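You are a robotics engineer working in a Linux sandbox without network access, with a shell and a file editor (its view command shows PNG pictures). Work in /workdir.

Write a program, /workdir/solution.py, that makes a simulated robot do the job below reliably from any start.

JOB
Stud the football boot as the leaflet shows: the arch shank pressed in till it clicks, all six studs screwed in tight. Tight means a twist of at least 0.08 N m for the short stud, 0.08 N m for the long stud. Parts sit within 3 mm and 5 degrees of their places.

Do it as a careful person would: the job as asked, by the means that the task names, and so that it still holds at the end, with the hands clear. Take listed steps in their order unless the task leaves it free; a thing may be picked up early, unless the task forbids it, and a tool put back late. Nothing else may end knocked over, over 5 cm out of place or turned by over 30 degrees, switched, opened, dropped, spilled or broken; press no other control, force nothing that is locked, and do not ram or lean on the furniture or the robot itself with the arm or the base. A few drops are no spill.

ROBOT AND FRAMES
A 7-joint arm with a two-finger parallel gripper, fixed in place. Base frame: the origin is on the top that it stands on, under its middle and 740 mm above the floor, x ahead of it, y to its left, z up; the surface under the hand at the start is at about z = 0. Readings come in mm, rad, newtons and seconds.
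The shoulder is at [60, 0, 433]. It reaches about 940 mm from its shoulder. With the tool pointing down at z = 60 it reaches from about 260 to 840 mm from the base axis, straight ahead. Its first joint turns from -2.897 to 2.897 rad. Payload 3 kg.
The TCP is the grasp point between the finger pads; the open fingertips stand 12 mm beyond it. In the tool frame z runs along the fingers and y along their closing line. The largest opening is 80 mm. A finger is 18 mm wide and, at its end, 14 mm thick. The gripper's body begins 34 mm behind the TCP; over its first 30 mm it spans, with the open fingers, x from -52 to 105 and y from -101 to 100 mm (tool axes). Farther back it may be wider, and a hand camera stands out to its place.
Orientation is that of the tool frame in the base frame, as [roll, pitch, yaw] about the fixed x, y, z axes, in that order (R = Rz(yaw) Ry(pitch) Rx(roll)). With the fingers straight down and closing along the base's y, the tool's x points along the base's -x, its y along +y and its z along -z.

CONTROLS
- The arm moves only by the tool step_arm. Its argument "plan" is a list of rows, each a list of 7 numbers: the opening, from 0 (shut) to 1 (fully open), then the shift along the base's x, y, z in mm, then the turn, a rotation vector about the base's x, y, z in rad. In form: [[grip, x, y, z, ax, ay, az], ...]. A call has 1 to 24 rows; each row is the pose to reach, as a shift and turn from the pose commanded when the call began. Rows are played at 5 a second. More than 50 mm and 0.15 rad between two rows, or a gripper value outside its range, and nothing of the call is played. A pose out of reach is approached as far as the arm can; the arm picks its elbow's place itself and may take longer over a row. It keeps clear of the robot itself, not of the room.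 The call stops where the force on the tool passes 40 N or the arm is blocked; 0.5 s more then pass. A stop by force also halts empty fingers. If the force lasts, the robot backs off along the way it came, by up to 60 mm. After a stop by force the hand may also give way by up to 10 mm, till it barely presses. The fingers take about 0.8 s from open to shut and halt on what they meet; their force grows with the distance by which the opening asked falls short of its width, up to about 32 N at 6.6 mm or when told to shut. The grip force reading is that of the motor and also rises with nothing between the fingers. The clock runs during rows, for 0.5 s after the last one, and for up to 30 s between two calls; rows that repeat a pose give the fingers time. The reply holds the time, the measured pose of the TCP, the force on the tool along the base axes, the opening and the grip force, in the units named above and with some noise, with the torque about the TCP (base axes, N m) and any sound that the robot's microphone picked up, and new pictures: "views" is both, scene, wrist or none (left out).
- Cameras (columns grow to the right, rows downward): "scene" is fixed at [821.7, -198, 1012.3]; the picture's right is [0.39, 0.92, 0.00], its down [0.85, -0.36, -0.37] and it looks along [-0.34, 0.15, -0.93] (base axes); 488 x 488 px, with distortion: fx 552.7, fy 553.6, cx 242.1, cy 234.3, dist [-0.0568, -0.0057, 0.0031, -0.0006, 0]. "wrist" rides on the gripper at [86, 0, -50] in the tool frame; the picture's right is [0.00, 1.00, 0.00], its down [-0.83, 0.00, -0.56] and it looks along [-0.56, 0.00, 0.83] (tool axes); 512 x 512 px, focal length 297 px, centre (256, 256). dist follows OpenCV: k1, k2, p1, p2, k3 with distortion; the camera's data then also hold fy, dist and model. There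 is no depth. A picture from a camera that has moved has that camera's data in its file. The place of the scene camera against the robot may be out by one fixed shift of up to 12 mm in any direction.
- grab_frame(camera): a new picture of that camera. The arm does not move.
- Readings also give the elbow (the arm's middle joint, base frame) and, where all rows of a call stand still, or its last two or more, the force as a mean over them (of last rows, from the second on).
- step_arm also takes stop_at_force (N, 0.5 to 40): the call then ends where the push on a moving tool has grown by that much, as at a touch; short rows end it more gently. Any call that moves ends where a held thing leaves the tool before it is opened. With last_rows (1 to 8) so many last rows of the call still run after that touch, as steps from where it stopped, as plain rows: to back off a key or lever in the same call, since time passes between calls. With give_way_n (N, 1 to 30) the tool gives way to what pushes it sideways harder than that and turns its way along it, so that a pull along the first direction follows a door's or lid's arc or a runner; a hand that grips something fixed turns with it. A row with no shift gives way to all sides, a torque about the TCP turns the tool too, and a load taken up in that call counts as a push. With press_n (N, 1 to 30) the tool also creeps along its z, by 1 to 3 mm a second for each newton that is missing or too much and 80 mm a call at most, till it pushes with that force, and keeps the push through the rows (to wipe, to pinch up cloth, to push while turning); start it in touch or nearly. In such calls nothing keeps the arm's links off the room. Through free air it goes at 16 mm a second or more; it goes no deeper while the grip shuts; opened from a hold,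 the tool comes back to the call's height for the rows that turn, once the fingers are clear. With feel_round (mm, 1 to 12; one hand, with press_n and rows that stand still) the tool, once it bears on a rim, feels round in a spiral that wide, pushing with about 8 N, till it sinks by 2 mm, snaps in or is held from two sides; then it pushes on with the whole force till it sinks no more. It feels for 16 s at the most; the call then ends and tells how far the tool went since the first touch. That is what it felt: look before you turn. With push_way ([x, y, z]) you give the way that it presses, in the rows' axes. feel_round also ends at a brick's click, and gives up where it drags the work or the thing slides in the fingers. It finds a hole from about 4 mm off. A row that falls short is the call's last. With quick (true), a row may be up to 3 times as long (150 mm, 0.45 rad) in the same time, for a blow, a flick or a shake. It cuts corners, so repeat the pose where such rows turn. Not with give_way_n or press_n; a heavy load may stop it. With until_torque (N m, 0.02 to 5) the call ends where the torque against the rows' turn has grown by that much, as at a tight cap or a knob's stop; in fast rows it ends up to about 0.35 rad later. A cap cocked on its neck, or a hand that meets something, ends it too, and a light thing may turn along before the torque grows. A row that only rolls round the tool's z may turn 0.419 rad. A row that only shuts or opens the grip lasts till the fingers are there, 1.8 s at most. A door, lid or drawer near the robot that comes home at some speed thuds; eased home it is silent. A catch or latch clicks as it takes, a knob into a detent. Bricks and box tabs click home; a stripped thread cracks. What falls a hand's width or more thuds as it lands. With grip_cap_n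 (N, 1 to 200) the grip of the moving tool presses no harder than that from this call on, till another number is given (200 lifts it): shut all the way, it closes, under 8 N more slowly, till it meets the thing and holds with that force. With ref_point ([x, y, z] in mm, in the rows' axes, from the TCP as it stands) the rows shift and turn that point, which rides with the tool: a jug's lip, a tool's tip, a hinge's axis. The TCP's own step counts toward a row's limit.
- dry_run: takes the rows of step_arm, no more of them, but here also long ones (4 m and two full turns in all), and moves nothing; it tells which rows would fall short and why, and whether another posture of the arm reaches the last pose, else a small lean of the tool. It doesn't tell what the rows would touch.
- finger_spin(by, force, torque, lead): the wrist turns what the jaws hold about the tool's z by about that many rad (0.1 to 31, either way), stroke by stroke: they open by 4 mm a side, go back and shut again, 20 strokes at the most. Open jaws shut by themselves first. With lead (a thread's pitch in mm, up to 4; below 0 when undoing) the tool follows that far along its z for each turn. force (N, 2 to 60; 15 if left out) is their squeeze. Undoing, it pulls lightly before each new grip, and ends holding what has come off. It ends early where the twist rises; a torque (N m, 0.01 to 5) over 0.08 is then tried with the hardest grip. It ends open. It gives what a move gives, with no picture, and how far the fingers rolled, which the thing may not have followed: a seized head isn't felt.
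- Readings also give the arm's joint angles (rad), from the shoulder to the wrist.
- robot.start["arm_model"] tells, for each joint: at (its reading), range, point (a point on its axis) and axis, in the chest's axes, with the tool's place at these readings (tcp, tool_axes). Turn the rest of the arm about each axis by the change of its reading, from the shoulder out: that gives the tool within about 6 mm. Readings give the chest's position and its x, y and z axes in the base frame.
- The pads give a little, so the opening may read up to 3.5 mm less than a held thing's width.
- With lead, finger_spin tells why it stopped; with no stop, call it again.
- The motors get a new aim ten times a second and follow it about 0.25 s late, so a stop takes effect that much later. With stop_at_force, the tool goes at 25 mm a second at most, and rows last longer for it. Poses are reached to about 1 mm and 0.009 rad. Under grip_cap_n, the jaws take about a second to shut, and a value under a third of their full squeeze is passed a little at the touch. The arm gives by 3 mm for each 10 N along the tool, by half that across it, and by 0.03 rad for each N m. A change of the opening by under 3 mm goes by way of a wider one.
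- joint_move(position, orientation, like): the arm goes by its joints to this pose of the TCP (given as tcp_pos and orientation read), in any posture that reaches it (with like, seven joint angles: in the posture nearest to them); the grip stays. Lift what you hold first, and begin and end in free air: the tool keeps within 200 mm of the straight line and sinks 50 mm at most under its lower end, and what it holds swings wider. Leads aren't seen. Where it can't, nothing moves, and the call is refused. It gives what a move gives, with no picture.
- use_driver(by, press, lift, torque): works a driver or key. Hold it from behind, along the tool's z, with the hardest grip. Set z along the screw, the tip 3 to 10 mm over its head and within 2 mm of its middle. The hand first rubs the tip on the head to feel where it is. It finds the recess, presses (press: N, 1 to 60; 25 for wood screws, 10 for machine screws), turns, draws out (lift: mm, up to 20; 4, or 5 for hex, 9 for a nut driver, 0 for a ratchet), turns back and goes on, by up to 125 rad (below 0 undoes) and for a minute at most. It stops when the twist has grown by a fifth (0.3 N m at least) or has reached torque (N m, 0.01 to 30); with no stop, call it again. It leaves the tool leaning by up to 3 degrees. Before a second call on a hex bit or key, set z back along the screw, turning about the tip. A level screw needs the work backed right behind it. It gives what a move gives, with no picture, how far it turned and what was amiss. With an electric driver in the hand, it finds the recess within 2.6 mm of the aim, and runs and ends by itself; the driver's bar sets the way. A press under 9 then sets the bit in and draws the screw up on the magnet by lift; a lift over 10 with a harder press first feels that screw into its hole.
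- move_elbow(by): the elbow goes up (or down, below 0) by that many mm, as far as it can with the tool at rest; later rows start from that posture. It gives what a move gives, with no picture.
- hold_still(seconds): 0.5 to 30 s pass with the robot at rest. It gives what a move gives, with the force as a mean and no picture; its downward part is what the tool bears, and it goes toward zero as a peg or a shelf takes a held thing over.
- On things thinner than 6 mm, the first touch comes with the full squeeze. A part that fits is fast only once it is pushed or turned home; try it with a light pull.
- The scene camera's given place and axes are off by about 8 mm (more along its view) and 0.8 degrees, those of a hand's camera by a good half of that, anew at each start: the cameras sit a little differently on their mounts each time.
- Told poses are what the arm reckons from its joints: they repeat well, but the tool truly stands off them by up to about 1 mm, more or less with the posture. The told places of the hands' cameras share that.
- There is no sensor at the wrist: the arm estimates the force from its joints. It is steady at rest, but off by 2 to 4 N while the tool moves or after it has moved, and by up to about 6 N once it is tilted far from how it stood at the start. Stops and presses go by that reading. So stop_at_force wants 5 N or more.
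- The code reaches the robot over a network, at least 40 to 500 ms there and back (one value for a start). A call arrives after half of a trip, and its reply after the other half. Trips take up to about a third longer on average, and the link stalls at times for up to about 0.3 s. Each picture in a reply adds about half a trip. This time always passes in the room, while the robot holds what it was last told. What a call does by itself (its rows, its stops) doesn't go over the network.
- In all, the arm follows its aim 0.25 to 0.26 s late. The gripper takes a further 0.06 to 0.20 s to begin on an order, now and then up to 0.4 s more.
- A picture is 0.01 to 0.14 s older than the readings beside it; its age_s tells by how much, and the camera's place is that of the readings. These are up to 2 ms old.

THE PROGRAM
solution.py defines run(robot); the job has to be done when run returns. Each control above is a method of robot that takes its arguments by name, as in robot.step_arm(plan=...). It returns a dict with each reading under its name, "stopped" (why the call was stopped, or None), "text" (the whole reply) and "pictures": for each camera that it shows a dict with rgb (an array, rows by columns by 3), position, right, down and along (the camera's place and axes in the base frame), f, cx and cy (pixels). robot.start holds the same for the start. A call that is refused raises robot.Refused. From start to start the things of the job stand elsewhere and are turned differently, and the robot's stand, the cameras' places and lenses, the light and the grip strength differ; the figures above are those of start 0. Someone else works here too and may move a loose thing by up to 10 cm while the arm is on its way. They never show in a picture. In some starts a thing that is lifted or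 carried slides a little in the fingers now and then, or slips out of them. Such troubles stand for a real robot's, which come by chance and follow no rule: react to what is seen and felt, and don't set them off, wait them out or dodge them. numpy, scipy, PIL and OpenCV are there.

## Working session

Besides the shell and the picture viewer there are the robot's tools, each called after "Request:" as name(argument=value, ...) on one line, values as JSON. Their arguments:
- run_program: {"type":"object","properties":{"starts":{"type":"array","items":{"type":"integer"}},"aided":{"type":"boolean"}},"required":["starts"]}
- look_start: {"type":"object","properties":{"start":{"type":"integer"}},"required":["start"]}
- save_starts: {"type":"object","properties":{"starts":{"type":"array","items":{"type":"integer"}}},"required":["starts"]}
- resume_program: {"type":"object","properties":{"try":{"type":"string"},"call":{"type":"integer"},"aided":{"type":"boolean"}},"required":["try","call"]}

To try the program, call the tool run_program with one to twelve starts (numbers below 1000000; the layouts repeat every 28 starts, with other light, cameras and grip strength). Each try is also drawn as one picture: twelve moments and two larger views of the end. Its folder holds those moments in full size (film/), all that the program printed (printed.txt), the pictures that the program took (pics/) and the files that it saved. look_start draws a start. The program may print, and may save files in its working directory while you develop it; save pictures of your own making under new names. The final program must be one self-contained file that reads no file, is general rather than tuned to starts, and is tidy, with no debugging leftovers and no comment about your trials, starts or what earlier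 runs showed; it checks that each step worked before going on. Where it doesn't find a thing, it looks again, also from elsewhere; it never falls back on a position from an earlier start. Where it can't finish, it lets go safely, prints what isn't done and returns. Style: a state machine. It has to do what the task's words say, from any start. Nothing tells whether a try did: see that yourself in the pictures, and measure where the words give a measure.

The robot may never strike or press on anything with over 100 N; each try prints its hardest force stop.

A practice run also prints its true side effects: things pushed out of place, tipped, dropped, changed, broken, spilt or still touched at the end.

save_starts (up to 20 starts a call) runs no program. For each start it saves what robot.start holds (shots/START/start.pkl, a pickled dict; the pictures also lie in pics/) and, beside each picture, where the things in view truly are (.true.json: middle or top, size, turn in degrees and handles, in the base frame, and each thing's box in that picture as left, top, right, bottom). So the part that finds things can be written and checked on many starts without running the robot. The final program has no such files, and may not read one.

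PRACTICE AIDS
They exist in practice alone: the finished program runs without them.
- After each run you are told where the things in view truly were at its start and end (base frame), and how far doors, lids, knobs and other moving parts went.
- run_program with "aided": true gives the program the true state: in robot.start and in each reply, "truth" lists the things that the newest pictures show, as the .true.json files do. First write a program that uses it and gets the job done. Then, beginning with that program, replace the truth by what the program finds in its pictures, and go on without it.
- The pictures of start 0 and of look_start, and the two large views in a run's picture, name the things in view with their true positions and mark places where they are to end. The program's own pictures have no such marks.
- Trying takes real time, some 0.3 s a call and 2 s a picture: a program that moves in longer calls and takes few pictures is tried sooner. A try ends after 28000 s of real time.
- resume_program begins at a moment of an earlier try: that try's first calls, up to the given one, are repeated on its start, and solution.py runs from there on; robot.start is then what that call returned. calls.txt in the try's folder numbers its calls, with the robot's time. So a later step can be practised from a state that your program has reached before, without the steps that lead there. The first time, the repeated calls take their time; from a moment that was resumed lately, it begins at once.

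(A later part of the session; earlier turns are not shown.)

```bash
cd /workdir && ls && wc -l src/*.py && cat build.sh && cat src/10_geometry.py src/20_arm.py
```

```text
__pycache__
ba0.py
build.sh
crops.py
dev.py
dev_tail.py
e1.py
e2.py
e3.py
explib.py
geo0.py
kin.py
mont.py
pics
runs
scn.py
shots
solution.py
src
start0
t1.py
t10.py
t11.py
t12.py
t13.py
t14.py
t15.py
t16.py
t17.py
t18.py
t19.py
t2.py
t20.py
t3.py
t4.py
t5.py
t6.py
t7.py
t8.py
t9.py
t_arm.py
tmp
  158 src/10_geometry.py
  250 src/20_arm.py
   71 src/30_things.py
  165 src/40_camera.py
  191 src/50_parts.py
   55 src/55_survey.py
  185 src/60_plan.py
  369 src/70_job.py
 1444 total
#!/bin/bash
cd /workdir; if [ "$1" = final ]; then cat src/*.py > solution.py; else cat src/*.py dev_tail.py $1 > solution.py; fi; python3 -m py_compile solution.py; wc -l solution.py
"""Stud a football boot: press the arch shank in, then screw in the short and the long studs.

Lengths are in mm and angles in rad. A tool pose is a TCP position and a matrix of the tool's axes.
"""
from dataclasses import dataclass
from enum import Enum, auto
from itertools import islice, product

import cv2
import numpy as np
from scipy.optimize import least_squares
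from scipy.spatial.transform import Rotation

UP = np.array([0.0, 0.0, 1.0])
FULL_OPENING = 80.0


class Trouble(Exception):
    """A step did not work out."""


class NoWay(Trouble):
    """A move cannot be made; nothing was touched."""


# --------------------------------------------------------------------------------------------------
# Geometry
# --------------------------------------------------------------------------------------------------

def norm(v):
    return np.linalg.norm(v, axis=-1)


def unit(v):
    return v / np.maximum(norm(v), 1e-9)[..., None]


def turn(vector):
    """The matrix of a rotation vector (or of a stack of them)."""
    return Rotation.from_rotvec(vector).as_matrix()


def turn_between(start, end):
    """The rotation vector, in base axes, that takes one set of axes to another."""
    return Rotation.from_matrix(end @ np.swapaxes(start, -1, -2)).as_rotvec()


def about_z(angle):
    return turn(np.multiply.outer(angle, UP))


def about_y(angle):
    return turn(np.multiply.outer(angle, [0.0, 1.0, 0.0]))


def apply(axes, vector):
    return np.einsum("...ij,...j->...i", axes, vector)


def apply_back(axes, vector):
    return np.einsum("...ji,...j->...i", axes, vector)


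def heading(vector):
    return np.arctan2(vector[..., 1], vector[..., 0])


def combinations(*choices):
    return [a.ravel() for a in np.meshgrid(*choices, indexing="ij")]


def climb(score, trials, steps, rounds=6):
    """The best of some trial values, refined on ever finer grids; and its score."""
    around = np.stack(combinations(*[[0, -1, 1] if step else [0] for step in steps]), -1) * steps
    for finer in range(rounds + 1):
        scores = score(trials)
        best = trials[scores.argmax()]
        trials = best + around * 0.65 ** finer
    return best, scores.max()


def tool_axes(yaw, lean=0.0):
    """Fingers down with a level closing line; a positive lean raises the camera's side."""
    return about_z(yaw) @ np.diag([-1.0, 1.0, -1.0]) @ about_y(lean)


@dataclass
class Boxes:
    """Oriented boxes, each grown all round by its radius."""
    centre: np.ndarray
    axes: np.ndarray
    half: np.ndarray
    radius: np.ndarray

    @staticmethod
    def of(*spans):
        """From rows of (x0, x1, y0, y1, z0, z1, radius)."""
        spans = np.array(spans, float).reshape(-1, 7)
        low, high = spans[:, 0:6:2], spans[:, 1:6:2]
        return Boxes((low + high) / 2, np.tile(np.eye(3), (len(spans), 1, 1)), (high - low) / 2, spans[:, 6])

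    def placed(self, origin, axes):
        """Moved to a pose; a stack of poses gives a stack of sets."""
        origin, axes = np.asarray(origin, float)[..., None, :], axes[..., None, :, :]
        return Boxes(origin + apply(axes, self.centre), axes @ self.axes, self.half, self.radius)

    def only(self, which):
        return Boxes(self.centre[..., which, :], self.axes[..., which, :, :], self.half[which], self.radius[which])

    def grown(self, by):
        return Boxes(self.centre, self.axes, self.half, self.radius + by)

    def corners(self):
        signs = np.stack(combinations([-1, 1], [-1, 1], [-1, 1]), -1)
        reach = (self.half + self.radius[:, None])[:, None] * signs
        return self.centre[:, None] + apply(self.axes[:, None], reach)

    def __add__(self, other):
        return Boxes(np.concatenate([self.centre, other.centre], -2), np.concatenate([self.axes, other.axes], -3),
                     np.concatenate([self.half, other.half]), np.concatenate([self.radius, other.radius]))

    def distance(self, points):
        """From each point to each box."""
        local = apply_back(self.axes, points[..., None, :] - self.centre)
        return norm(np.maximum(np.abs(local) - self.half, 0)) - self.radius

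    def hide(self, eye, points):
        """Whether a box lies between the eye and each point."""
        hidden = np.zeros(np.broadcast_shapes(eye.shape, points.shape)[:-1], bool)
        for centre, axes, half in zip(self.centre, self.axes, self.half + self.radius[:, None]):
            start, way = (eye - centre) @ axes, (points - eye) @ axes + 1e-9
            first, second = (-half - start) / way, (half - start) / way
            enter, leave = np.minimum(first, second).max(-1), np.maximum(first, second).min(-1)
            hidden |= (enter < leave) & (leave > 0) & (enter < 1)
        return hidden


def clearance(movers, fixed, cap=40.0):
    """For each set in a stack of box sets: its least gap to the fixed boxes, by separating axes."""
    gaps = np.full(len(movers.centre), cap)
    bound = norm(movers.half) + movers.radius
    n, a, b = np.nonzero(fixed.distance(movers.centre) - bound[:, None] < cap)
    axes_a, half_a, half_b = movers.axes[n, a], movers.half[a], fixed.half[b]
    axes_b = np.swapaxes(axes_a, 1, 2) @ fixed.axes[b]
    offset = apply_back(axes_a, fixed.centre[b] - movers.centre[n, a])
    on_b = offset
    for _ in range(3):
        on_a = np.clip(on_b, -half_a, half_a)
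        on_b = offset + apply(axes_b, np.clip(apply_back(axes_b, on_a - offset), -half_b, half_b))
    faces_a, faces_b = np.broadcast_to(np.eye(3), axes_b.shape), np.swapaxes(axes_b, 1, 2)
    edges = np.cross(faces_a[:, :, None], faces_b[:, None]).reshape(-1, 9, 3)
    ways = unit(np.concatenate([faces_a, faces_b, edges, (on_b - on_a)[:, None]], 1))
    apart = np.abs(apply(ways, offset)) - apply(np.abs(ways), half_a) - apply(np.abs(ways @ axes_b), half_b)
    apart = np.where(norm(ways) > 0.5, apart, -np.inf).max(1)
    np.minimum.at(gaps, n, apart - movers.radius[a] - fixed.radius[b])
    return gaps


# --------------------------------------------------------------------------------------------------
# The arm: its shape, its kinematics and its moves
# --------------------------------------------------------------------------------------------------

CAMERA_PLACE = np.array([86.0, 0.0, -50.0])
CAMERA_LOOK = np.array([-0.5623, 0.0, 0.8269])
HAND = Boxes.of(
    (-23, 23, -100, 100, -64, -35, 1),
    (-31, 31, -103, 100, -105, -64, 1),
    (-52, -24, -21, 21, -77, -45, 0),
    (-26, 26, -104, 101, -142, -105, 2),
    (-34, 34, -34, 34, -160, -115, 14),
) + Boxes.of((-8, 8, -13, 13, -34, -1, 0)).placed(CAMERA_PLACE, about_y(-0.597)) \
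  + Boxes.of((0, 62, -5, 5, -5, 5, 2)).placed([28, 0, -88], about_y(-0.38))
# Per link: the joint whose point the boxes are measured from, with all joints at zero.
LINKS = {
    2: (3, Boxes.of((-40, 0, -55, 55, -60, 40, 75))),
    4: (4, Boxes.of((-17, 17, 75, 95, -150, 17, 47), (-10, 10, -10, 65, -260, -190, 57))),
    5: (4, Boxes.of((-92, 8, -16, 16, -42, 12, 50))),
}
STAND = Boxes.of((-203, 145, -131, 218, 68, 100, 0), (-30, 30, -30, 30, -50, 0, 88),
                 (-230, -130, 140, 240, 100, 1500, 0))
COLUMN = Boxes.of((0, 60, -10, 10, 100, 200, 95), (60, 60, 0, 0, 200, 433, 135))


def finger_boxes(opening):
    inner = opening / 2
    return Boxes.of(
        (-9, 9, inner, inner + 14, -7, 12, 0), (-10.5, 10.5, inner, inner + 26, -34, -7, 1),
        (-9, 9, -inner - 14, -inner, -7, 12, 0), (-10.5, 10.5, -inner - 26, -inner, -34, -7, 1))


def hand_boxes(opening):
    return HAND + finger_boxes(opening)


class Kinematics:
    """The arm's model, worked for whole stacks of postures at once."""
    LIMIT_MARGIN = 0.04

    def __init__(self, start):
        model, chest = start["arm_model"], np.array(start["chest position"], float)
        low, high = np.array(model["range"]).T
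        self.low, self.high = low + self.LIMIT_MARGIN, high - self.LIMIT_MARGIN
        self.high[[3, 5]] = np.minimum(self.high[[3, 5]], [2.92, 2.4])
        self.point, self.axis = np.array(model["point"]) + chest, unit(np.array(model["axis"], float))
        self.tcp = np.array(model["tcp"]) + chest
        self.tool = Rotation.from_matrix(np.array(model["tool_axes"]).T).as_matrix()
        zero = -np.array([model["at"]])
        (self.tcp,), (self.tool,), (self.point,), (self.axis,) = self.forward(zero)
        self.shoulder = self.point[0]

    def frames(self, q):
        """The motion of each link away from the zero posture, as (shift, axes)."""
        shift, axes, frames = np.zeros((len(q), 3)), np.eye(3), []
        for point, axis, angle in zip(self.point, self.axis, q.T[:, :, None, None]):
            skew = np.cross(np.eye(3), axis)
            pivot = axes @ point + shift
            axes = axes @ (np.eye(3) + np.sin(angle) * skew + (1 - np.cos(angle)) * (skew @ skew))
            shift = pivot - axes @ point
            frames.append((shift, axes))
        return frames

    def forward(self, q):
        """The TCP, the tool's axes, and each joint's point and axis."""
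        frames = self.frames(q)
        points = np.stack([axes @ p + shift for p, (shift, axes) in zip(self.point, frames)], 1)
        ways = np.stack([axes @ a for a, (_, axes) in zip(self.axis, frames)], 1)
        shift, axes = frames[-1]
        return axes @ self.tcp + shift, axes @ self.tool, points, ways

    def link_boxes(self, q):
        frames = self.frames(q)
        sets = [boxes.placed(frames[link][1] @ self.point[joint] + frames[link][0], frames[link][1])
                for link, (joint, boxes) in LINKS.items()]
        return sum(sets[1:], sets[0])

    def strain(self, q):
        """How awkward a posture is (near a limit, elbow swung out), and the slope of that."""
        under, over = np.maximum(self.low + 0.4 - q, 0), np.maximum(q - self.high + 0.4, 0)
        swing = q * [0, 0, 0.25, 0, 0.1, 0, 0]
        return (4 * (under ** 2 + over ** 2) + swing * q).sum(-1), 8 * (over - under) + 2 * swing

    def solve(self, place, axes, q, rounds=45, relax=0.15):
        """Postures for poses, from the given ones on; and which of them get there."""
        q = np.clip(q, self.low, self.high)
        for i in range(rounds + 1):
            tcp, tool, points, ways = self.forward(q)
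            error = np.concatenate([(place - tcp) / 300, turn_between(tool, axes)], -1)
            if i == rounds:
                return q, (norm(error[:, :3]) < 0.001) & (norm(error[:, 3:]) < 0.003)
            jacobian = np.concatenate([np.cross(ways, tcp[:, None] - points) / 300, ways], -1)
            drift = -self.strain(q)[1] * (relax if i < rounds - 10 else 0)
            free = np.ones_like(q)
            for _ in range(2):
                columns = jacobian * free[..., None]
                normal = np.swapaxes(columns, 1, 2) @ columns + (1e-4 + 0.02 * norm(error)[:, None, None]) * np.eye(6)
                wanted = error - apply_back(columns, drift)
                step = drift * free + apply(columns, np.linalg.solve(normal, wanted[..., None])[..., 0])
                free = free * ~((q <= self.low) & (step < 0) | (q >= self.high) & (step > 0))
            q = np.clip(q + step * np.minimum(1, 0.5 / np.maximum(norm(step), 1e-9))[:, None], self.low, self.high)

    def postures(self, places, axes):
        """Several postures for each pose, as the pose's index and the joint angles."""
        swing, roll = combinations([0.0, -0.9, 0.9], [0.0, -1.9, 1.9])
        index = np.repeat(np.arange(len(places)), len(swing))
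        places, axes = places[index], axes[index]
        seed = np.zeros((len(index), 7))
        seed[:, 2], seed[:, 4] = np.resize(swing, len(index)), np.resize(roll, len(index))
        seed[:, 0] = heading(places - 200 * axes[:, :, 2] - self.shoulder) - 0.8 * seed[:, 2]
        seed[:, [1, 3, 5]] = 0.4, 2.2, 0.6
        left = np.swapaxes(self.forward(seed)[1], 1, 2) @ axes
        spin = np.arctan2(left[:, 1, 0] - left[:, 0, 1], left[:, 0, 0] + left[:, 1, 1])
        middle = (self.low[6] + self.high[6]) / 2
        seed[:, 6] = middle + (spin - middle + np.pi) % (2 * np.pi) - np.pi
        q, good = self.solve(places, axes, seed)
        good &= q[:, 3] > 0.55
        return index[good], q[good]

    def link_room(self, q, obstacles, cap=40.0):
        """The least gap between the links and the obstacles, or between the arm and its own column."""
        links = self.link_boxes(q)
        ends = links.only(slice(1, None)).grown(-40) + HAND.placed(*self.forward(q)[:2])
        return np.minimum(clearance(links, obstacles, cap), clearance(ends, COLUMN, cap))

    def room(self, q, opening, obstacles, cap=40.0):
        """The least gap round the whole arm."""
        hand = hand_boxes(opening).placed(*self.forward(q)[:2])
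        return np.minimum(clearance(hand, obstacles, cap), self.link_room(q, obstacles, cap))


class Arm:
    """The robot's controls in terms of absolute poses, with the latest readings."""
    TRAVEL_GAP = 22.0

    def __init__(self, robot):
        self.robot, self.reply = robot, robot.start
        self.model = Kinematics(robot.start)
        self.grip = 1.0
        self.random = np.random.default_rng(0)

    @property
    def place(self):
        return np.array(self.reply["tcp_pos"], float)

    @property
    def axes(self):
        return Rotation.from_euler("xyz", self.reply["orientation"]).as_matrix()

    @property
    def q(self):
        return np.array(self.reply["joint angles"], float)

    @property
    def opening(self):
        return self.reply["gripper_width"]

    def call(self, control, **arguments):
        try:
            self.reply = getattr(self.robot, control)(**arguments)
        except self.robot.Refused as refusal:
            raise NoWay(f"{control} was refused: {refusal}") from None
        return self.reply

    def rows(self, shifts, **options):
        return self.call("step_arm", plan=[[self.grip, *map(float, shift)] for shift in shifts], **options)

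    def set_opening(self, opening):
        self.grip = float(opening) / FULL_OPENING
        self.rows(np.zeros((1, 6)))

    def shift_to(self, place, axes=None):
        return np.concatenate([place - self.place, turn_between(self.axes, self.axes if axes is None else axes)])

    def slide(self, place, axes=None, step=12.0, rest=0, **options):
        """Go straight to a pose, by so many mm a row."""
        shift = self.shift_to(place, axes)
        count = int(np.clip(np.ceil(max(norm(shift[:3]) / step, norm(shift[3:]) / 0.1)), 1, 24 - rest))
        shares = np.minimum(np.arange(1, count + rest + 1) / count, 1)
        return self.rows(np.outer(shares, shift), **options)

    def settle(self, place, axes, within=0.35):
        """Work off what is left between the tool and a pose in free air."""
        for _ in range(4):
            if self.slide(place, axes, rest=2)["stopped"]:
                raise Trouble(f"the arm was stopped: {self.reply['stopped']}")
            if norm(place - self.place) < within:
                return
        if norm(place - self.place) > 1.5:
            raise Trouble("the arm does not get to its aim")

    def leg_is_free(self, start, end, obstacles):
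        """Whether a straight line in joint space keeps its distance, which may be less near its ends."""
        count = int(np.ceil(np.abs(end - start) @ [70, 70, 50, 50, 25, 30, 12])) + 2
        q = np.linspace(start, end, count)
        room = self.model.room(q, self.opening, obstacles, self.TRAVEL_GAP)
        tcp = self.model.forward(q)[0]
        gone = np.concatenate([[0], np.cumsum(norm(np.diff(tcp, axis=0)) + 30 * norm(np.diff(q, axis=0)))])
        wanted = np.minimum(room[0] - 2 + 0.08 * gone, room[-1] - 2 + 0.08 * (gone[-1] - gone))
        return bool(np.all(room >= np.minimum(wanted, self.TRAVEL_GAP - 3)))

    def ways_out(self, q, obstacles):
        """Chains of postures that lead on from this one by drawing back and up."""
        tcp, tool = self.model.forward(q[None])[:2]
        back, up = combinations([0, 40, 90], [0, 40, 90, 160, 240])
        places = tcp - np.outer(back, tool[0, :, 2]) + np.outer(up, UP)
        raised, _ = self.model.solve(places, tool, np.tile(q, (len(places), 1)), rounds=15, relax=0)
        raised = raised[1:][self.model.room(raised[1:], self.opening, obstacles) >= self.TRAVEL_GAP]
        return [[q]] + [[q, r] for r in raised if self.leg_is_free(q, r, obstacles)]

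    def route(self, goal, obstacles):
        """A short chain of postures from here to the goal, grown from both ends."""
        start = self.q
        if self.leg_is_free(start, goal, obstacles):
            return [goal]
        trees = self.ways_out(start, obstacles), self.ways_out(goal, obstacles)
        pairs = sorted(product(*trees), key=lambda pair: norm(pair[0][-1] - start) + norm(pair[1][-1] - goal))
        for out, back in pairs[1:80]:
            if self.leg_is_free(out[-1], back[-1], obstacles):
                return out[1:] + back[::-1]
        for attempt in range(400):
            a, b = (tree[self.random.integers(len(tree))][-1] for tree in trees)
            via = a + (b - a) * self.random.uniform() + self.random.normal(0, 0.15 + attempt / 800, 7)
            via = np.clip(via - [0, 0.2, 0, 0, 0, 0, 0], self.model.low, self.model.high)
            if via[3] < 0.55 or self.model.room(via[None], self.opening, obstacles)[0] < self.TRAVEL_GAP:
                continue
            out, back = (next((chain + [via] for chain in sorted(tree, key=lambda chain: norm(chain[-1] - via))[:3]
                               if self.leg_is_free(chain[-1], via, obstacles)), None) for tree in trees)
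            if out and back:
                return out[1:] + back[-2::-1]
            for tree, chain in zip(trees, (out, back)):
                tree += [chain] if chain else []
        raise NoWay("there is no free way for the arm")

    def travel(self, goal, obstacles):
        """Go to a posture round the obstacles, in legs short enough to be run as planned."""
        start = self.q
        for end in self.route(goal, obstacles):
            count = int(np.ceil(np.max(np.abs(end - start) / [0.9, 0.7, 0.9, 0.9, 1.3, 1.0, 2.0]))) or 1
            for q in np.linspace(start, end, count + 1)[1:]:
                (place,), (axes,), (points,), _ = self.model.forward(q[None])
                self.call("joint_move", position=place.tolist(), like=q.tolist(),
                          orientation=Rotation.from_matrix(axes).as_euler("xyz").tolist())
                if self.reply["stopped"]:
                    raise Trouble(f"the arm was stopped: {self.reply['stopped']}")
                if norm(self.place - place) > 8 or norm(self.reply["elbow"] - points[3]) > 70:
                    raise NoWay("the arm took another posture than the one planned")
            start = end
```

```bash
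cd /workdir && cat src/30_things.py src/40_camera.py src/50_parts.py
```

```text
# --------------------------------------------------------------------------------------------------
# The things of the job, each in its own frame
# --------------------------------------------------------------------------------------------------

TABLE = Boxes.of((-2000, 2000, -2000, 2000, -100, 0, 0))
ANYTHING_UNSEEN = Boxes.of((-2000, 2000, -2000, 2000, -100, 270, 0))

# The boot: the origin is in the middle of the sole's face, x points to the toe.
SOLE_HEIGHT = 128.3
SOCKETS = np.array([[-78.5, -21.35, 0], [-78.5, 20.95, 0], [26.0, -26.2, 0], [26.0, 27.0, 0],
                    [73.15, -24.2, 0], [73.15, 21.05, 0]])
RING_RADIUS = 5.7
SLOT, SLOT_HALF = np.array([-27.2, 0.95, 0.0]), np.array([26.3, 8.9])
SOLE_OUTLINE = np.array([
    [-105, -2], [-99, -20], [-85, -29], [-60, -32], [-16, -32], [12, -36], [45, -41], [74, -37], [94, -25],
    [105, -5], [98, 17], [86, 27], [63, 37], [30, 42], [-28, 34], [-66, 32], [-88, 28], [-100, 17]])
BOOT = Boxes.of(
    (-105, -98, -17, 17, -20, 0, 0), (-98, -88, -26, 27, -20, 0, 0), (-88, -10, -32, 34, -20, 0, 0),
    (-10, 76, -41, 42, -26, 0, 0), (76, 90, -36, 31, -24, 0, 0), (90, 105, -24, 21, -18, 0, 0),
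    (-78, 0, -6, 8, -50, -24, 24), (0, 78, -21, 22, -40, -14, 12),
    (-62, -48, -2, 2, -100, -70, 23), (60, 70, -5, 5, -120, -40, 5))
BOOT_PLATE = Boxes.of((-105, 105, -46, 46, 0, 10, 0), (-127, 127, -12, 12, 0, 4, 0),
                      (-121, -112, -4.5, 4.5, 0, 7, 0), (112, 121, -4.5, 4.5, 0, 7, 0)).placed(-SOLE_HEIGHT * UP, np.eye(3))

# The stand is bolted to the bench. Walls run along the bench's back and its end beyond the toe.
BENCH_LOW, BENCH_HIGH = np.array([-600.0, -385.0]), np.array([600.0, 405.0])
WALLS = Boxes.of((-1500, 1500, 395, 600, -200, 1500, 0), (590, 800, -1500, 1500, -200, 1500, 0))

# The leaflet: the origin is in the middle of its lower edge, y points to its back.
LEAFLET_TILT = turn([np.radians(61.5), 0, 0])
LEAFLET = Boxes.of((-212, 212, 0, 304, -6, 0, 3)).placed([0, 0, 0], LEAFLET_TILT) \
    + Boxes.of((-212, 212, 75, 190, 0, 130, 0), (-212, 212, 125, 165, 0, 230, 0))
# How dark its print is, in squares of 15 mm.
LEAFLET_PRINT = np.array([[".:+*#".index(mark) for mark in row] for row in (
    "::.......::.....+*++....:++.",
    ":.::.....::.....::::...:::+.",
    ".:*++:::..............:.....",
    "..###*++....:+:......:+.:...",
    ".:###**+...::*#+..:+:+::+...",
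    ".*######+...:::..::+:::+:...",
    "..:+*###*:+:::+:..:+::.:::..",
    ".......:..**++:.:.+++++++:..",
    ".:........++++:+:.:++:+++::.",
    ":+.....:+:........:::::::::.",
    "........:..::...............",
    "..........:+++:::...........",
    ".....+....:##**++..:++:::+:.",
    "....:.....:###+*+..+:+*:::+.",
    "....::....*#####*+.:++++:+:.",
    "....:.+*+.:+*####*..::::::..",
    "...:+::::.....::+...........",
    "...:++++:.........:...:.....")], float)
HOLDER_HEIGHT = 14.0


@dataclass
class Pose:
    """Where a thing stands that keeps level."""
    origin: np.ndarray
    yaw: float

    def point(self, local):
        return self.origin + np.asarray(local, float) @ about_z(self.yaw).T

    def local(self, point):
        return (point - self.origin) @ about_z(self.yaw)

    def boxes(self, shape):
        return shape.placed(self.origin, about_z(self.yaw))


# --------------------------------------------------------------------------------------------------
# Seeing: pictures, the boot and the camera's mount
# --------------------------------------------------------------------------------------------------

class Picture:
    """A camera's picture. Its mount is the shared correction of the told camera pose."""

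    def __init__(self, data, mount, fingers=None):
        self.rgb = data["rgb"].astype(np.float32)
        self.told_eye = np.array(data["position"], float)
        self.told_axes = np.array([data["right"], data["down"], data["along"]], float).T
        self.focal, self.centre = data["f"], np.array([data["cx"], data["cy"]]) - 0.5
        self.mount = mount
        self.unhidden = np.pad(np.ones(np.array(self.rgb.shape[:2]) - 4, np.uint8), 2)
        if fingers is not None:
            self.unhidden[-40:] = 0
            for corners in self.project(fingers.corners()):
                cv2.fillConvexPoly(self.unhidden, cv2.convexHull(corners.astype(np.int32)), 0)

    @property
    def eye(self):
        return self.told_eye + self.told_axes @ self.mount[:3]

    @property
    def axes(self):
        return self.told_axes @ turn(self.mount[3:])

    def project(self, points):
        seen = (points - self.eye) @ self.axes
        return self.centre + self.focal * seen[..., :2] / np.maximum(seen[..., 2:], 1e-3)

    def on_level(self, pixels, height):
        """Where the rays through these pixels meet a level plane."""
        flat = (np.asarray(pixels, float) - self.centre) / self.focal
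        rays = np.concatenate([flat, np.ones_like(flat[..., :1])], -1) @ self.axes.T
        return self.eye + rays * (height - self.eye[2]) / np.minimum(rays[..., 2:], -1e-3)

    def shows(self, points, blockers=None):
        shown = self.sample(points, self.unhidden) > 0
        if blockers is not None:
            shown[shown] = ~blockers.hide(self.eye, points[shown])
        return shown

    def sample(self, points, image=None):
        return sample(self.rgb if image is None else image, self.project(points))


def sample(image, pixels):
    """An image's values at any array of pixel coordinates."""
    flat = np.clip(pixels, -10, 2000).reshape(-1, 2).astype(np.float32)
    grid = np.resize(flat, (-(-len(flat) // 1000), 1000, 2))
    values = cv2.remap(image, grid, None, cv2.INTER_LINEAR, borderMode=cv2.BORDER_REPLICATE)
    return values.reshape(-1, *image.shape[2:])[:len(flat)].reshape(pixels.shape[:-1] + image.shape[2:])


def level_grid(centre, reach, step):
    """A level square or rectangle of points, laid out like an image."""
    xs, ys = (np.arange(-r, r + step / 2, step) for r in np.broadcast_to(reach, 2))
    return centre + np.stack(np.broadcast_arrays(xs[None], ys[:, None], 0.0), -1)


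def disc(radius):
    size = 2 * int(radius) + 1
    return cv2.getStructuringElement(cv2.MORPH_ELLIPSE, (size, size))


def blur(image, sigma):
    return cv2.GaussianBlur(image, (0, 0), sigma)


def match_sole(picture, centre, reach, step, yaws):
    """The pose at which the sole's pattern (pale, with slot and rings) fits best, and how well."""
    grid = level_grid(centre, reach + 115, step)
    blue = blur(picture.sample(grid)[..., 2], 0.6)
    shown = picture.shows(grid).astype(np.float32)
    flat = level_grid(np.zeros(3), 115, 0.5)
    outline = np.round((SOLE_OUTLINE + 115) * 2).astype(np.int32)
    sole = cv2.fillPoly(np.zeros(flat.shape[:2], np.float32), [outline], 1.0)
    dark = (np.abs(flat - SLOT)[..., :2] < SLOT_HALF).all(-1) | (norm(flat[..., None, :] - SOCKETS).min(-1) < 6.5)
    pattern = blur(np.dstack([cv2.dilate(sole, disc(8)), np.where(dark, 0.15, 0.65 + 0.35 * sole)]), step * 1.6)
    window = level_grid(np.zeros(3), step * (115 // step), step)
    best = (-1.0, None)
    for yaw in yaws:
        weight, shade = sample(pattern.astype(np.float32), ((window @ about_z(yaw))[..., :2] + 115) * 2).transpose(2, 0, 1)
        weight = weight / weight.sum()
        shade = shade - np.sum(weight * shade)
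        mean, power, seen = (cv2.filter2D(image, -1, weight) for image in (blue, blue * blue, shown))
        spread = np.sqrt((np.maximum(power - mean * mean, 0) + 25) * np.sum(weight * shade * shade))
        fit = cv2.filter2D(blue, -1, weight * shade) / spread * (seen > 0.9)
        at = np.unravel_index(fit.argmax(), fit.shape)
        if fit[at] > best[0]:
            best = (fit[at], Pose(grid[at], yaw))
    return best


def find_boot(picture):
    """The boot's pose as one picture shows it, or None."""
    centre = picture.on_level(picture.centre, SOLE_HEIGHT)
    _, boot = match_sole(picture, centre, 450, 4.0, np.radians(np.arange(0, 360, 6)))
    fit, boot = match_sole(picture, boot.origin, 10, 1.5, boot.yaw + np.radians(np.arange(-6, 7, 1.5)))
    return boot if fit > 0.68 else None


def ring_pixel(picture, guess, reach):
    """The pixel of the middle of a socket's ring that lies within reach of a guess, or None."""
    step = 0.25
    grid = level_grid(guess, RING_RADIUS + reach + 3, step)
    if not picture.shows(grid[::8, ::8]).all():
        return None
    blue = picture.sample(grid)[..., 2]
    pale = cv2.morphologyEx(blur(blue, 3), cv2.MORPH_CLOSE, disc(8 / step))
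    for share in (0.62, 0.75, 0.87):
        dark = (blue < share * pale).astype(np.uint8)
        for outline in cv2.findContours(dark, cv2.RETR_EXTERNAL, cv2.CHAIN_APPROX_NONE)[0]:
            moments = cv2.moments(outline)
            if abs(np.sqrt(moments["m00"] / np.pi) * step - RING_RADIUS) < 0.8:
                middle = np.array([moments["m10"], moments["m01"]]) / moments["m00"]
                if norm(outline[:, 0] - middle).std() * step < 0.35:
                    return picture.project(grid[0, 0] + step * np.append(middle, 0))
    return None


def calibrate(pictures, boot, mount):
    """Fit the boot's pose and the camera's mount (in place) to the sockets; also counts the sightings."""
    for reach in (11, 4):
        sightings = [(picture, socket, ring_pixel(picture, boot.point(socket), reach))
                     for picture in pictures for socket in SOCKETS]
        sightings = [s for s in sightings if s[2] is not None]

        def misses(values):
            mount[:] = values[4:]
            pose = Pose(values[:3], values[3])
            seen = [picture.project(pose.point(socket)) - pixel for picture, socket, pixel in sightings]
            return np.concatenate(seen + [mount / [20, 20, 20, 0.04, 0.04, 0.04], [(values[2] - SOLE_HEIGHT) / 5]])

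        fit = least_squares(misses, np.concatenate([boot.origin, [boot.yaw], mount]), loss="soft_l1", f_scale=0.4,
                            x_scale=[1, 1, 1, 0.01, 1, 1, 1, 0.004, 0.004, 0.004])
        left = norm(misses(fit.x)[:-7].reshape(-1, 2))
        boot = Pose(fit.x[:3], fit.x[3])
    return boot, int(np.sum(left < 0.8))


def find_leaflet(pictures, boot):
    """The pose behind the boot at which the leaflet's print fits the pictures best, or None."""
    sheet = level_grid(np.array([0, 135, 0]), (202.5, 127.5), 15)[::-1].reshape(-1, 3) @ LEAFLET_TILT.T
    shades = [blur(picture.rgb.mean(-1), 3.5) for picture in pictures]

    def centred(values, weight):
        return (values - (values * weight).sum(-1, keepdims=True) / (weight.sum(-1, keepdims=True) + 1)) * weight

    def score(trials):
        points = boot.point(trials[:, None] * [1, 1, 0] + apply(about_z(trials[:, 2])[:, None], sheet) - SOLE_HEIGHT * UP)
        agreement, total = 0, 300
        for picture, shade in zip(pictures, shades):
            shown = picture.shows(points)
            seen, drawn = centred(picture.sample(points, shade), shown), centred(LEAFLET_PRINT.ravel(), shown)
            count = shown.sum(-1) * (shown.sum(-1) > 80)
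            agreement, total = agreement - count * (unit(seen) * unit(drawn)).sum(-1), total + count
        return agreement / total

    trials = combinations(np.arange(-180, 181, 20.0), np.arange(90, 261, 15.0), np.radians(np.arange(-30, 31, 6)))
    (x, y, yaw), fit = climb(score, np.stack(trials, -1), [10, 8, 0.05])
    return Pose(boot.point([x, y, 0]) * [1, 1, 0], boot.yaw + yaw) if fit > 0.35 else None


# --------------------------------------------------------------------------------------------------
# The loose parts: their shapes, finding them on the bench and measuring how they lie
# --------------------------------------------------------------------------------------------------

class Mesh:
    """Short edges of a solid: where two faces meet, how plainly that shows, and the area beside them."""

    def __init__(self, rings, creases):
        """From closed outlines stacked along z, the first and last of them shrunk to a point."""
        rings = np.array(rings, float)
        around, along = np.roll(rings, -1, 1) - rings, np.diff(rings, axis=0)
        normal, nothing = unit(np.cross(around[1:] + around[:-1], along)), np.zeros(along.shape[:2])
        sets = [((rings + around / 2)[1:-1], around[1:-1], np.stack([normal[:-1], normal[1:]], -2),
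                 nothing[1:] + np.array(creases)[:, None], nothing[1:])]
        for share in (1 / 6, 1 / 2, 5 / 6):
            area = norm(np.cross(around[:-1] * (1 - share) + around[1:] * share, along / 3))
            sets.append((rings[:-1] + share * along, along / 3, np.stack([normal, np.roll(normal, 1, 1)], -2),
                         nothing, area))
        self.middle, self.span, self.faces, self.crease, self.area = (
            np.concatenate([array.reshape(-1, *array.shape[2:]) for array in arrays]) for arrays in zip(*sets))


@dataclass(eq=False)
class Kind:
    """A kind of part. Its z axis points up once it is fitted, and its origin is where it is gripped."""
    name: str
    mesh: Mesh
    body: Boxes
    foot: float
    home: float
    deepest_grip: float
    least_fit: float
    rests: np.ndarray
    colour: np.ndarray

    def depth(self, axes):
        """How far it reaches below its origin when it is turned like this."""
        return -np.min(self.mesh.middle @ axes[2])

    def tint(self, shade):
        """How much of its colour there is in a shade, which is the logarithm of a colour over the bench's."""
        return np.clip(shade @ self.colour, 0, 1)


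STUD_RADIUS, STUD_FOOT, STUD_UNDERSIDE, STEM_RADIUS = 8.8, 10.4, 3.7, 2.7


def stud_kind(name, colour, crown_rest, crown):
    """A stud from the (radius, height, crease) of its crown's circles."""
    angles = np.radians(np.arange(0, 360, 15))
    profile = [(0, -STUD_FOOT, 0), (STEM_RADIUS, -STUD_FOOT, 1), (STEM_RADIUS, -STUD_UNDERSIDE, 0.5),
               (STUD_RADIUS, -STUD_UNDERSIDE, 1), (STUD_RADIUS, 4.2, 0.2), *crown]
    rings = [np.stack([r * np.cos(angles), r * np.sin(angles), h + 0 * angles], -1) for r, h, _ in profile]
    return Kind(name, Mesh(rings, [crease for _, _, crease in profile[1:-1]]),
                Boxes.of((-2, 2, -2, 2, -3, crown[-1][1] - 7, 7)), STUD_FOOT, 6.5, 6.0, 25.0 if colour[0] < 0 else 60.0, np.radians([0, 180, 90, crown_rest, 42]),
                np.array(colour, np.float32))


def shank_kind():
    angles = np.radians([15, 45, 75])
    quarter = np.concatenate([[[26, 1.2]], [20, 2.5] + 6 * np.stack([np.cos(angles), np.sin(angles)], -1),
                              [[x, 8.5] for x in (18, 14, 10, 6, 2)]])
    half = np.concatenate([quarter, quarter[::-1] * [-1, 1]])
    outline = np.pad(np.concatenate([half, -half]), ((0, 0), (0, 1)))
    rings = [0 * outline - 6 * UP, outline - 6 * UP, outline + 6 * UP, 0 * outline + 6 * UP]
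    return Kind("arch shank", Mesh(rings, [0.3, 0.3]), Boxes.of((-26, 26, -8.5, 8.5, -6, 6, 0)), 6.0, 4.0, 11.0, 250.0,
                np.radians([0, 90]), np.array([-0.8, -0.8, 0], np.float32))


SHANK = shank_kind()
SHORT_STUD = stud_kind("short stud", [1.2, -1.2, 0], 107, [(8.2, 4.3, 0), (6.9, 7.2, 0), (5.4, 8.4, 0), (0, 9.2, 0)])
LONG_STUD = stud_kind("long stud", [-5, 0, 5], 113, [(8.3, 4.3, 0), (5.8, 11.7, 1), (3.5, 12.3, 0), (0, 12.5, 0)])


@dataclass(eq=False)
class Part:
    kind: Kind
    centre: np.ndarray
    axes: np.ndarray
    fit: float = 0.0

    @property
    def boxes(self):
        return self.kind.body.placed(self.centre, self.axes)


def lying(yaw, tilt):
    """The axes of a part that is rolled about its x axis and then turned."""
    return about_z(yaw) @ turn([tilt, 0, 0])


def bench_colour(levels):
    """The commonest logarithmic colour among some, leaving out the dark and the reddish ones."""
    levels = levels[levels[:, 0] - levels[:, 1] < np.percentile(levels[:, 0] - levels[:, 1], 20) + 0.2]
    return np.median(levels[levels[:, 0] > np.percentile(levels[:, 0], 80) - 0.5], 0)


class Evidence:
    """A picture's edges and tints at one scale (in mm at a place), for scoring a part's poses."""

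    def __init__(self, picture, kind, place, scale):
        self.picture, self.kind = picture, kind
        sigma = max(scale * picture.focal / norm(place - picture.eye), 0.7)
        level = blur(np.log(picture.rgb + 12), sigma)
        down, right = (sigma * slope for slope in np.gradient(level, axis=(0, 1)))
        shown = picture.unhidden.astype(np.float32)
        self.edges = np.dstack([(right * right).mean(-1), (right * down).mean(-1), (down * down).mean(-1), shown])
        shade = level - bench_colour(picture.sample(level_grid(place, 40 if kind is SHANK else 24, 2), level).reshape(-1, 3))
        self.tint = (kind.tint(shade) - 0.5) * shown
        if kind is LONG_STUD:
            self.tint = np.minimum(self.tint, np.maximum(shade[..., 0] + 0.9, 0))

    def slopes(self, centres, middle, span):
        """How strong the picture's edges are across and along some short lines, and how long these look."""
        picture = self.picture
        way = picture.project(centres[0] + middle + span / 2) - picture.project(centres[0] + middle - span / 2)
        u, v = unit(way).T
        uu, uv, vv, shown = np.moveaxis(picture.sample(centres[:, None] + middle, self.edges), -1, 0)
        across = np.maximum(uu * v * v - 2 * uv * u * v + vv * u * u, 0)
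        strengths = np.log1p(np.sqrt([across, np.maximum(uu + vv - across, 0)]) / 0.015)
        return *(strengths * shown), shown * norm(way) * norm(picture.eye - centres[0]) / picture.focal

    def features(self, centres, axes):
        """For each centre: the outline and the area that the picture bears out, less what it does not."""
        kind, mesh = self.kind, self.kind.mesh
        to_eye = unit((self.picture.eye - centres.mean(0)) @ axes - mesh.middle)
        facing = np.sum(mesh.faces * to_eye[:, None], -1)
        height, middle, span = mesh.middle[:, 2], mesh.middle @ axes.T, mesh.span @ axes.T
        stem = (norm(mesh.middle[:, :2]) < STEM_RADIUS + 0.01) & (height < 0) & (kind is not SHANK)
        passing = mesh.middle + to_eye * (-STUD_UNDERSIDE - height[:, None]) / np.maximum(to_eye[:, 2:], 1e-3)
        seen = ~(stem & (to_eye[:, 2] > 0) & (norm(passing[:, :2]) < STUD_RADIUS))
        weight = seen * np.where(facing.min(1) > 0, mesh.crease, facing.max(1) > 0)
        area = seen * mesh.area * np.maximum(facing[:, 0], 0)

        across, along, length = self.slopes(centres, middle[weight > 0], span[weight > 0])
        F = [(x * length) @ weight[weight > 0] for x in (across, along, 1)]
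        ribs = (area > 0) & (facing[:, 0] > 0.4) & (np.abs(height) < 4) & (np.abs(mesh.faces[:, 0, 2]) < 0.1)
        across, along, _ = self.slopes(centres, middle[ribs], span[ribs]) if ribs.any() else np.zeros((3,len(centres),0))
        F += [across @ area[ribs], along @ area[ribs], 0*F[0] + area[ribs].sum()]
        plain = (area > 0) & (facing[:, 0] > 0.5) & ~ribs & ~stem & (np.abs(height - 4.25) > 0.3)
        across, along, _ = self.slopes(centres, middle[plain], span[plain])
        F += [np.maximum(across, along) @ area[plain], 0*F[0] + area[plain].sum()]
        if kind is LONG_STUD:
            skyward = (2 * facing[:, :1] * mesh.faces[:, 0] - to_eye) @ axes[2]
            area = area * np.clip(0.5 + 3 * skyward, 0, 1)
        tint = self.picture.sample(centres[:, None] + middle[area > 0], self.tint)
        F += [tint @ (area * ~stem)[area > 0], np.maximum(tint, 0) @ (area * stem)[area > 0]]
        return np.stack(F, -1)

    def score(self, centres, axes):
        return self.features(centres, axes) @ WEIGHTS[self.kind.name]


WEIGHTS = {'arch shank': [1, -.7, -.35, 0, 0, 0, 0, 0, .6, 0], 'short stud': [1, -.7, -.35, .5, -.5, 0, -.2, .1, .6, -1.8],
           'long stud': [1, -.7, -.35, .5, -.5, 0, 0, 0, .6, .6]}


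def score_poses(evidence, centres, angles, axes_at):
    """Mean scores over the pictures, for centres and turns that are given by one angle each."""
    scores = np.zeros(len(centres))
    for angle in np.unique(angles):
        scores[angles == angle] = np.mean([e.score(centres[angles == angle], axes_at(angle)) for e in evidence], 0)
    return scores


def fit_part(kind, pictures, guess, floors=(0.0,)):
    """The best fit to the pictures for each way in which the part can rest near a guess, the best first."""
    coarse, fine = ([Evidence(picture, kind, guess, scale) for picture in pictures] for scale in (0.9, 0.3))
    fits, shifts = [], np.arange(-12, 12.1, 1.5)
    for tilt in kind.rests:
        def score(trials, evidence=fine):
            return score_poses(evidence, trials[:, :3], trials[:, 3], lambda yaw: lying(yaw, tilt))

        turning = kind is SHANK or np.sin(tilt) > 0.1
        yaws = np.radians(np.arange(0, 180, 8) if kind is SHANK else np.arange(0, 360, 20) if turning else [0])
        heights = np.array(floors) + kind.depth(lying(0, tilt))
        trials = np.stack(combinations(guess[0] + shifts, guess[1] + shifts, heights, yaws), -1)
        best, fit = climb(score, trials[np.argsort(-score(trials, coarse))[:200]], [0.8, 0.8, 0, 0.12 * turning])
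        fits.append(Part(kind, best[:3], lying(best[3], tilt), fit))
    return sorted(fits, key=lambda part: -part.fit)


def refit_part(part, picture):
    """The part as one more picture shows it, allowing for a small shift."""
    evidence = Evidence(picture, part.kind, part.centre, 0.3)
    shifts = np.arange(-5, 5.1, 0.5)
    centre, fit = climb(lambda centres: evidence.score(centres, part.axes) - 0.5 * norm(centres - part.centre) ** 2,
                        part.centre + np.stack(combinations(shifts, shifts, [0]), -1), [0.25, 0.25, 0], rounds=2)
    return Part(part.kind, centre, part.axes, fit)
```

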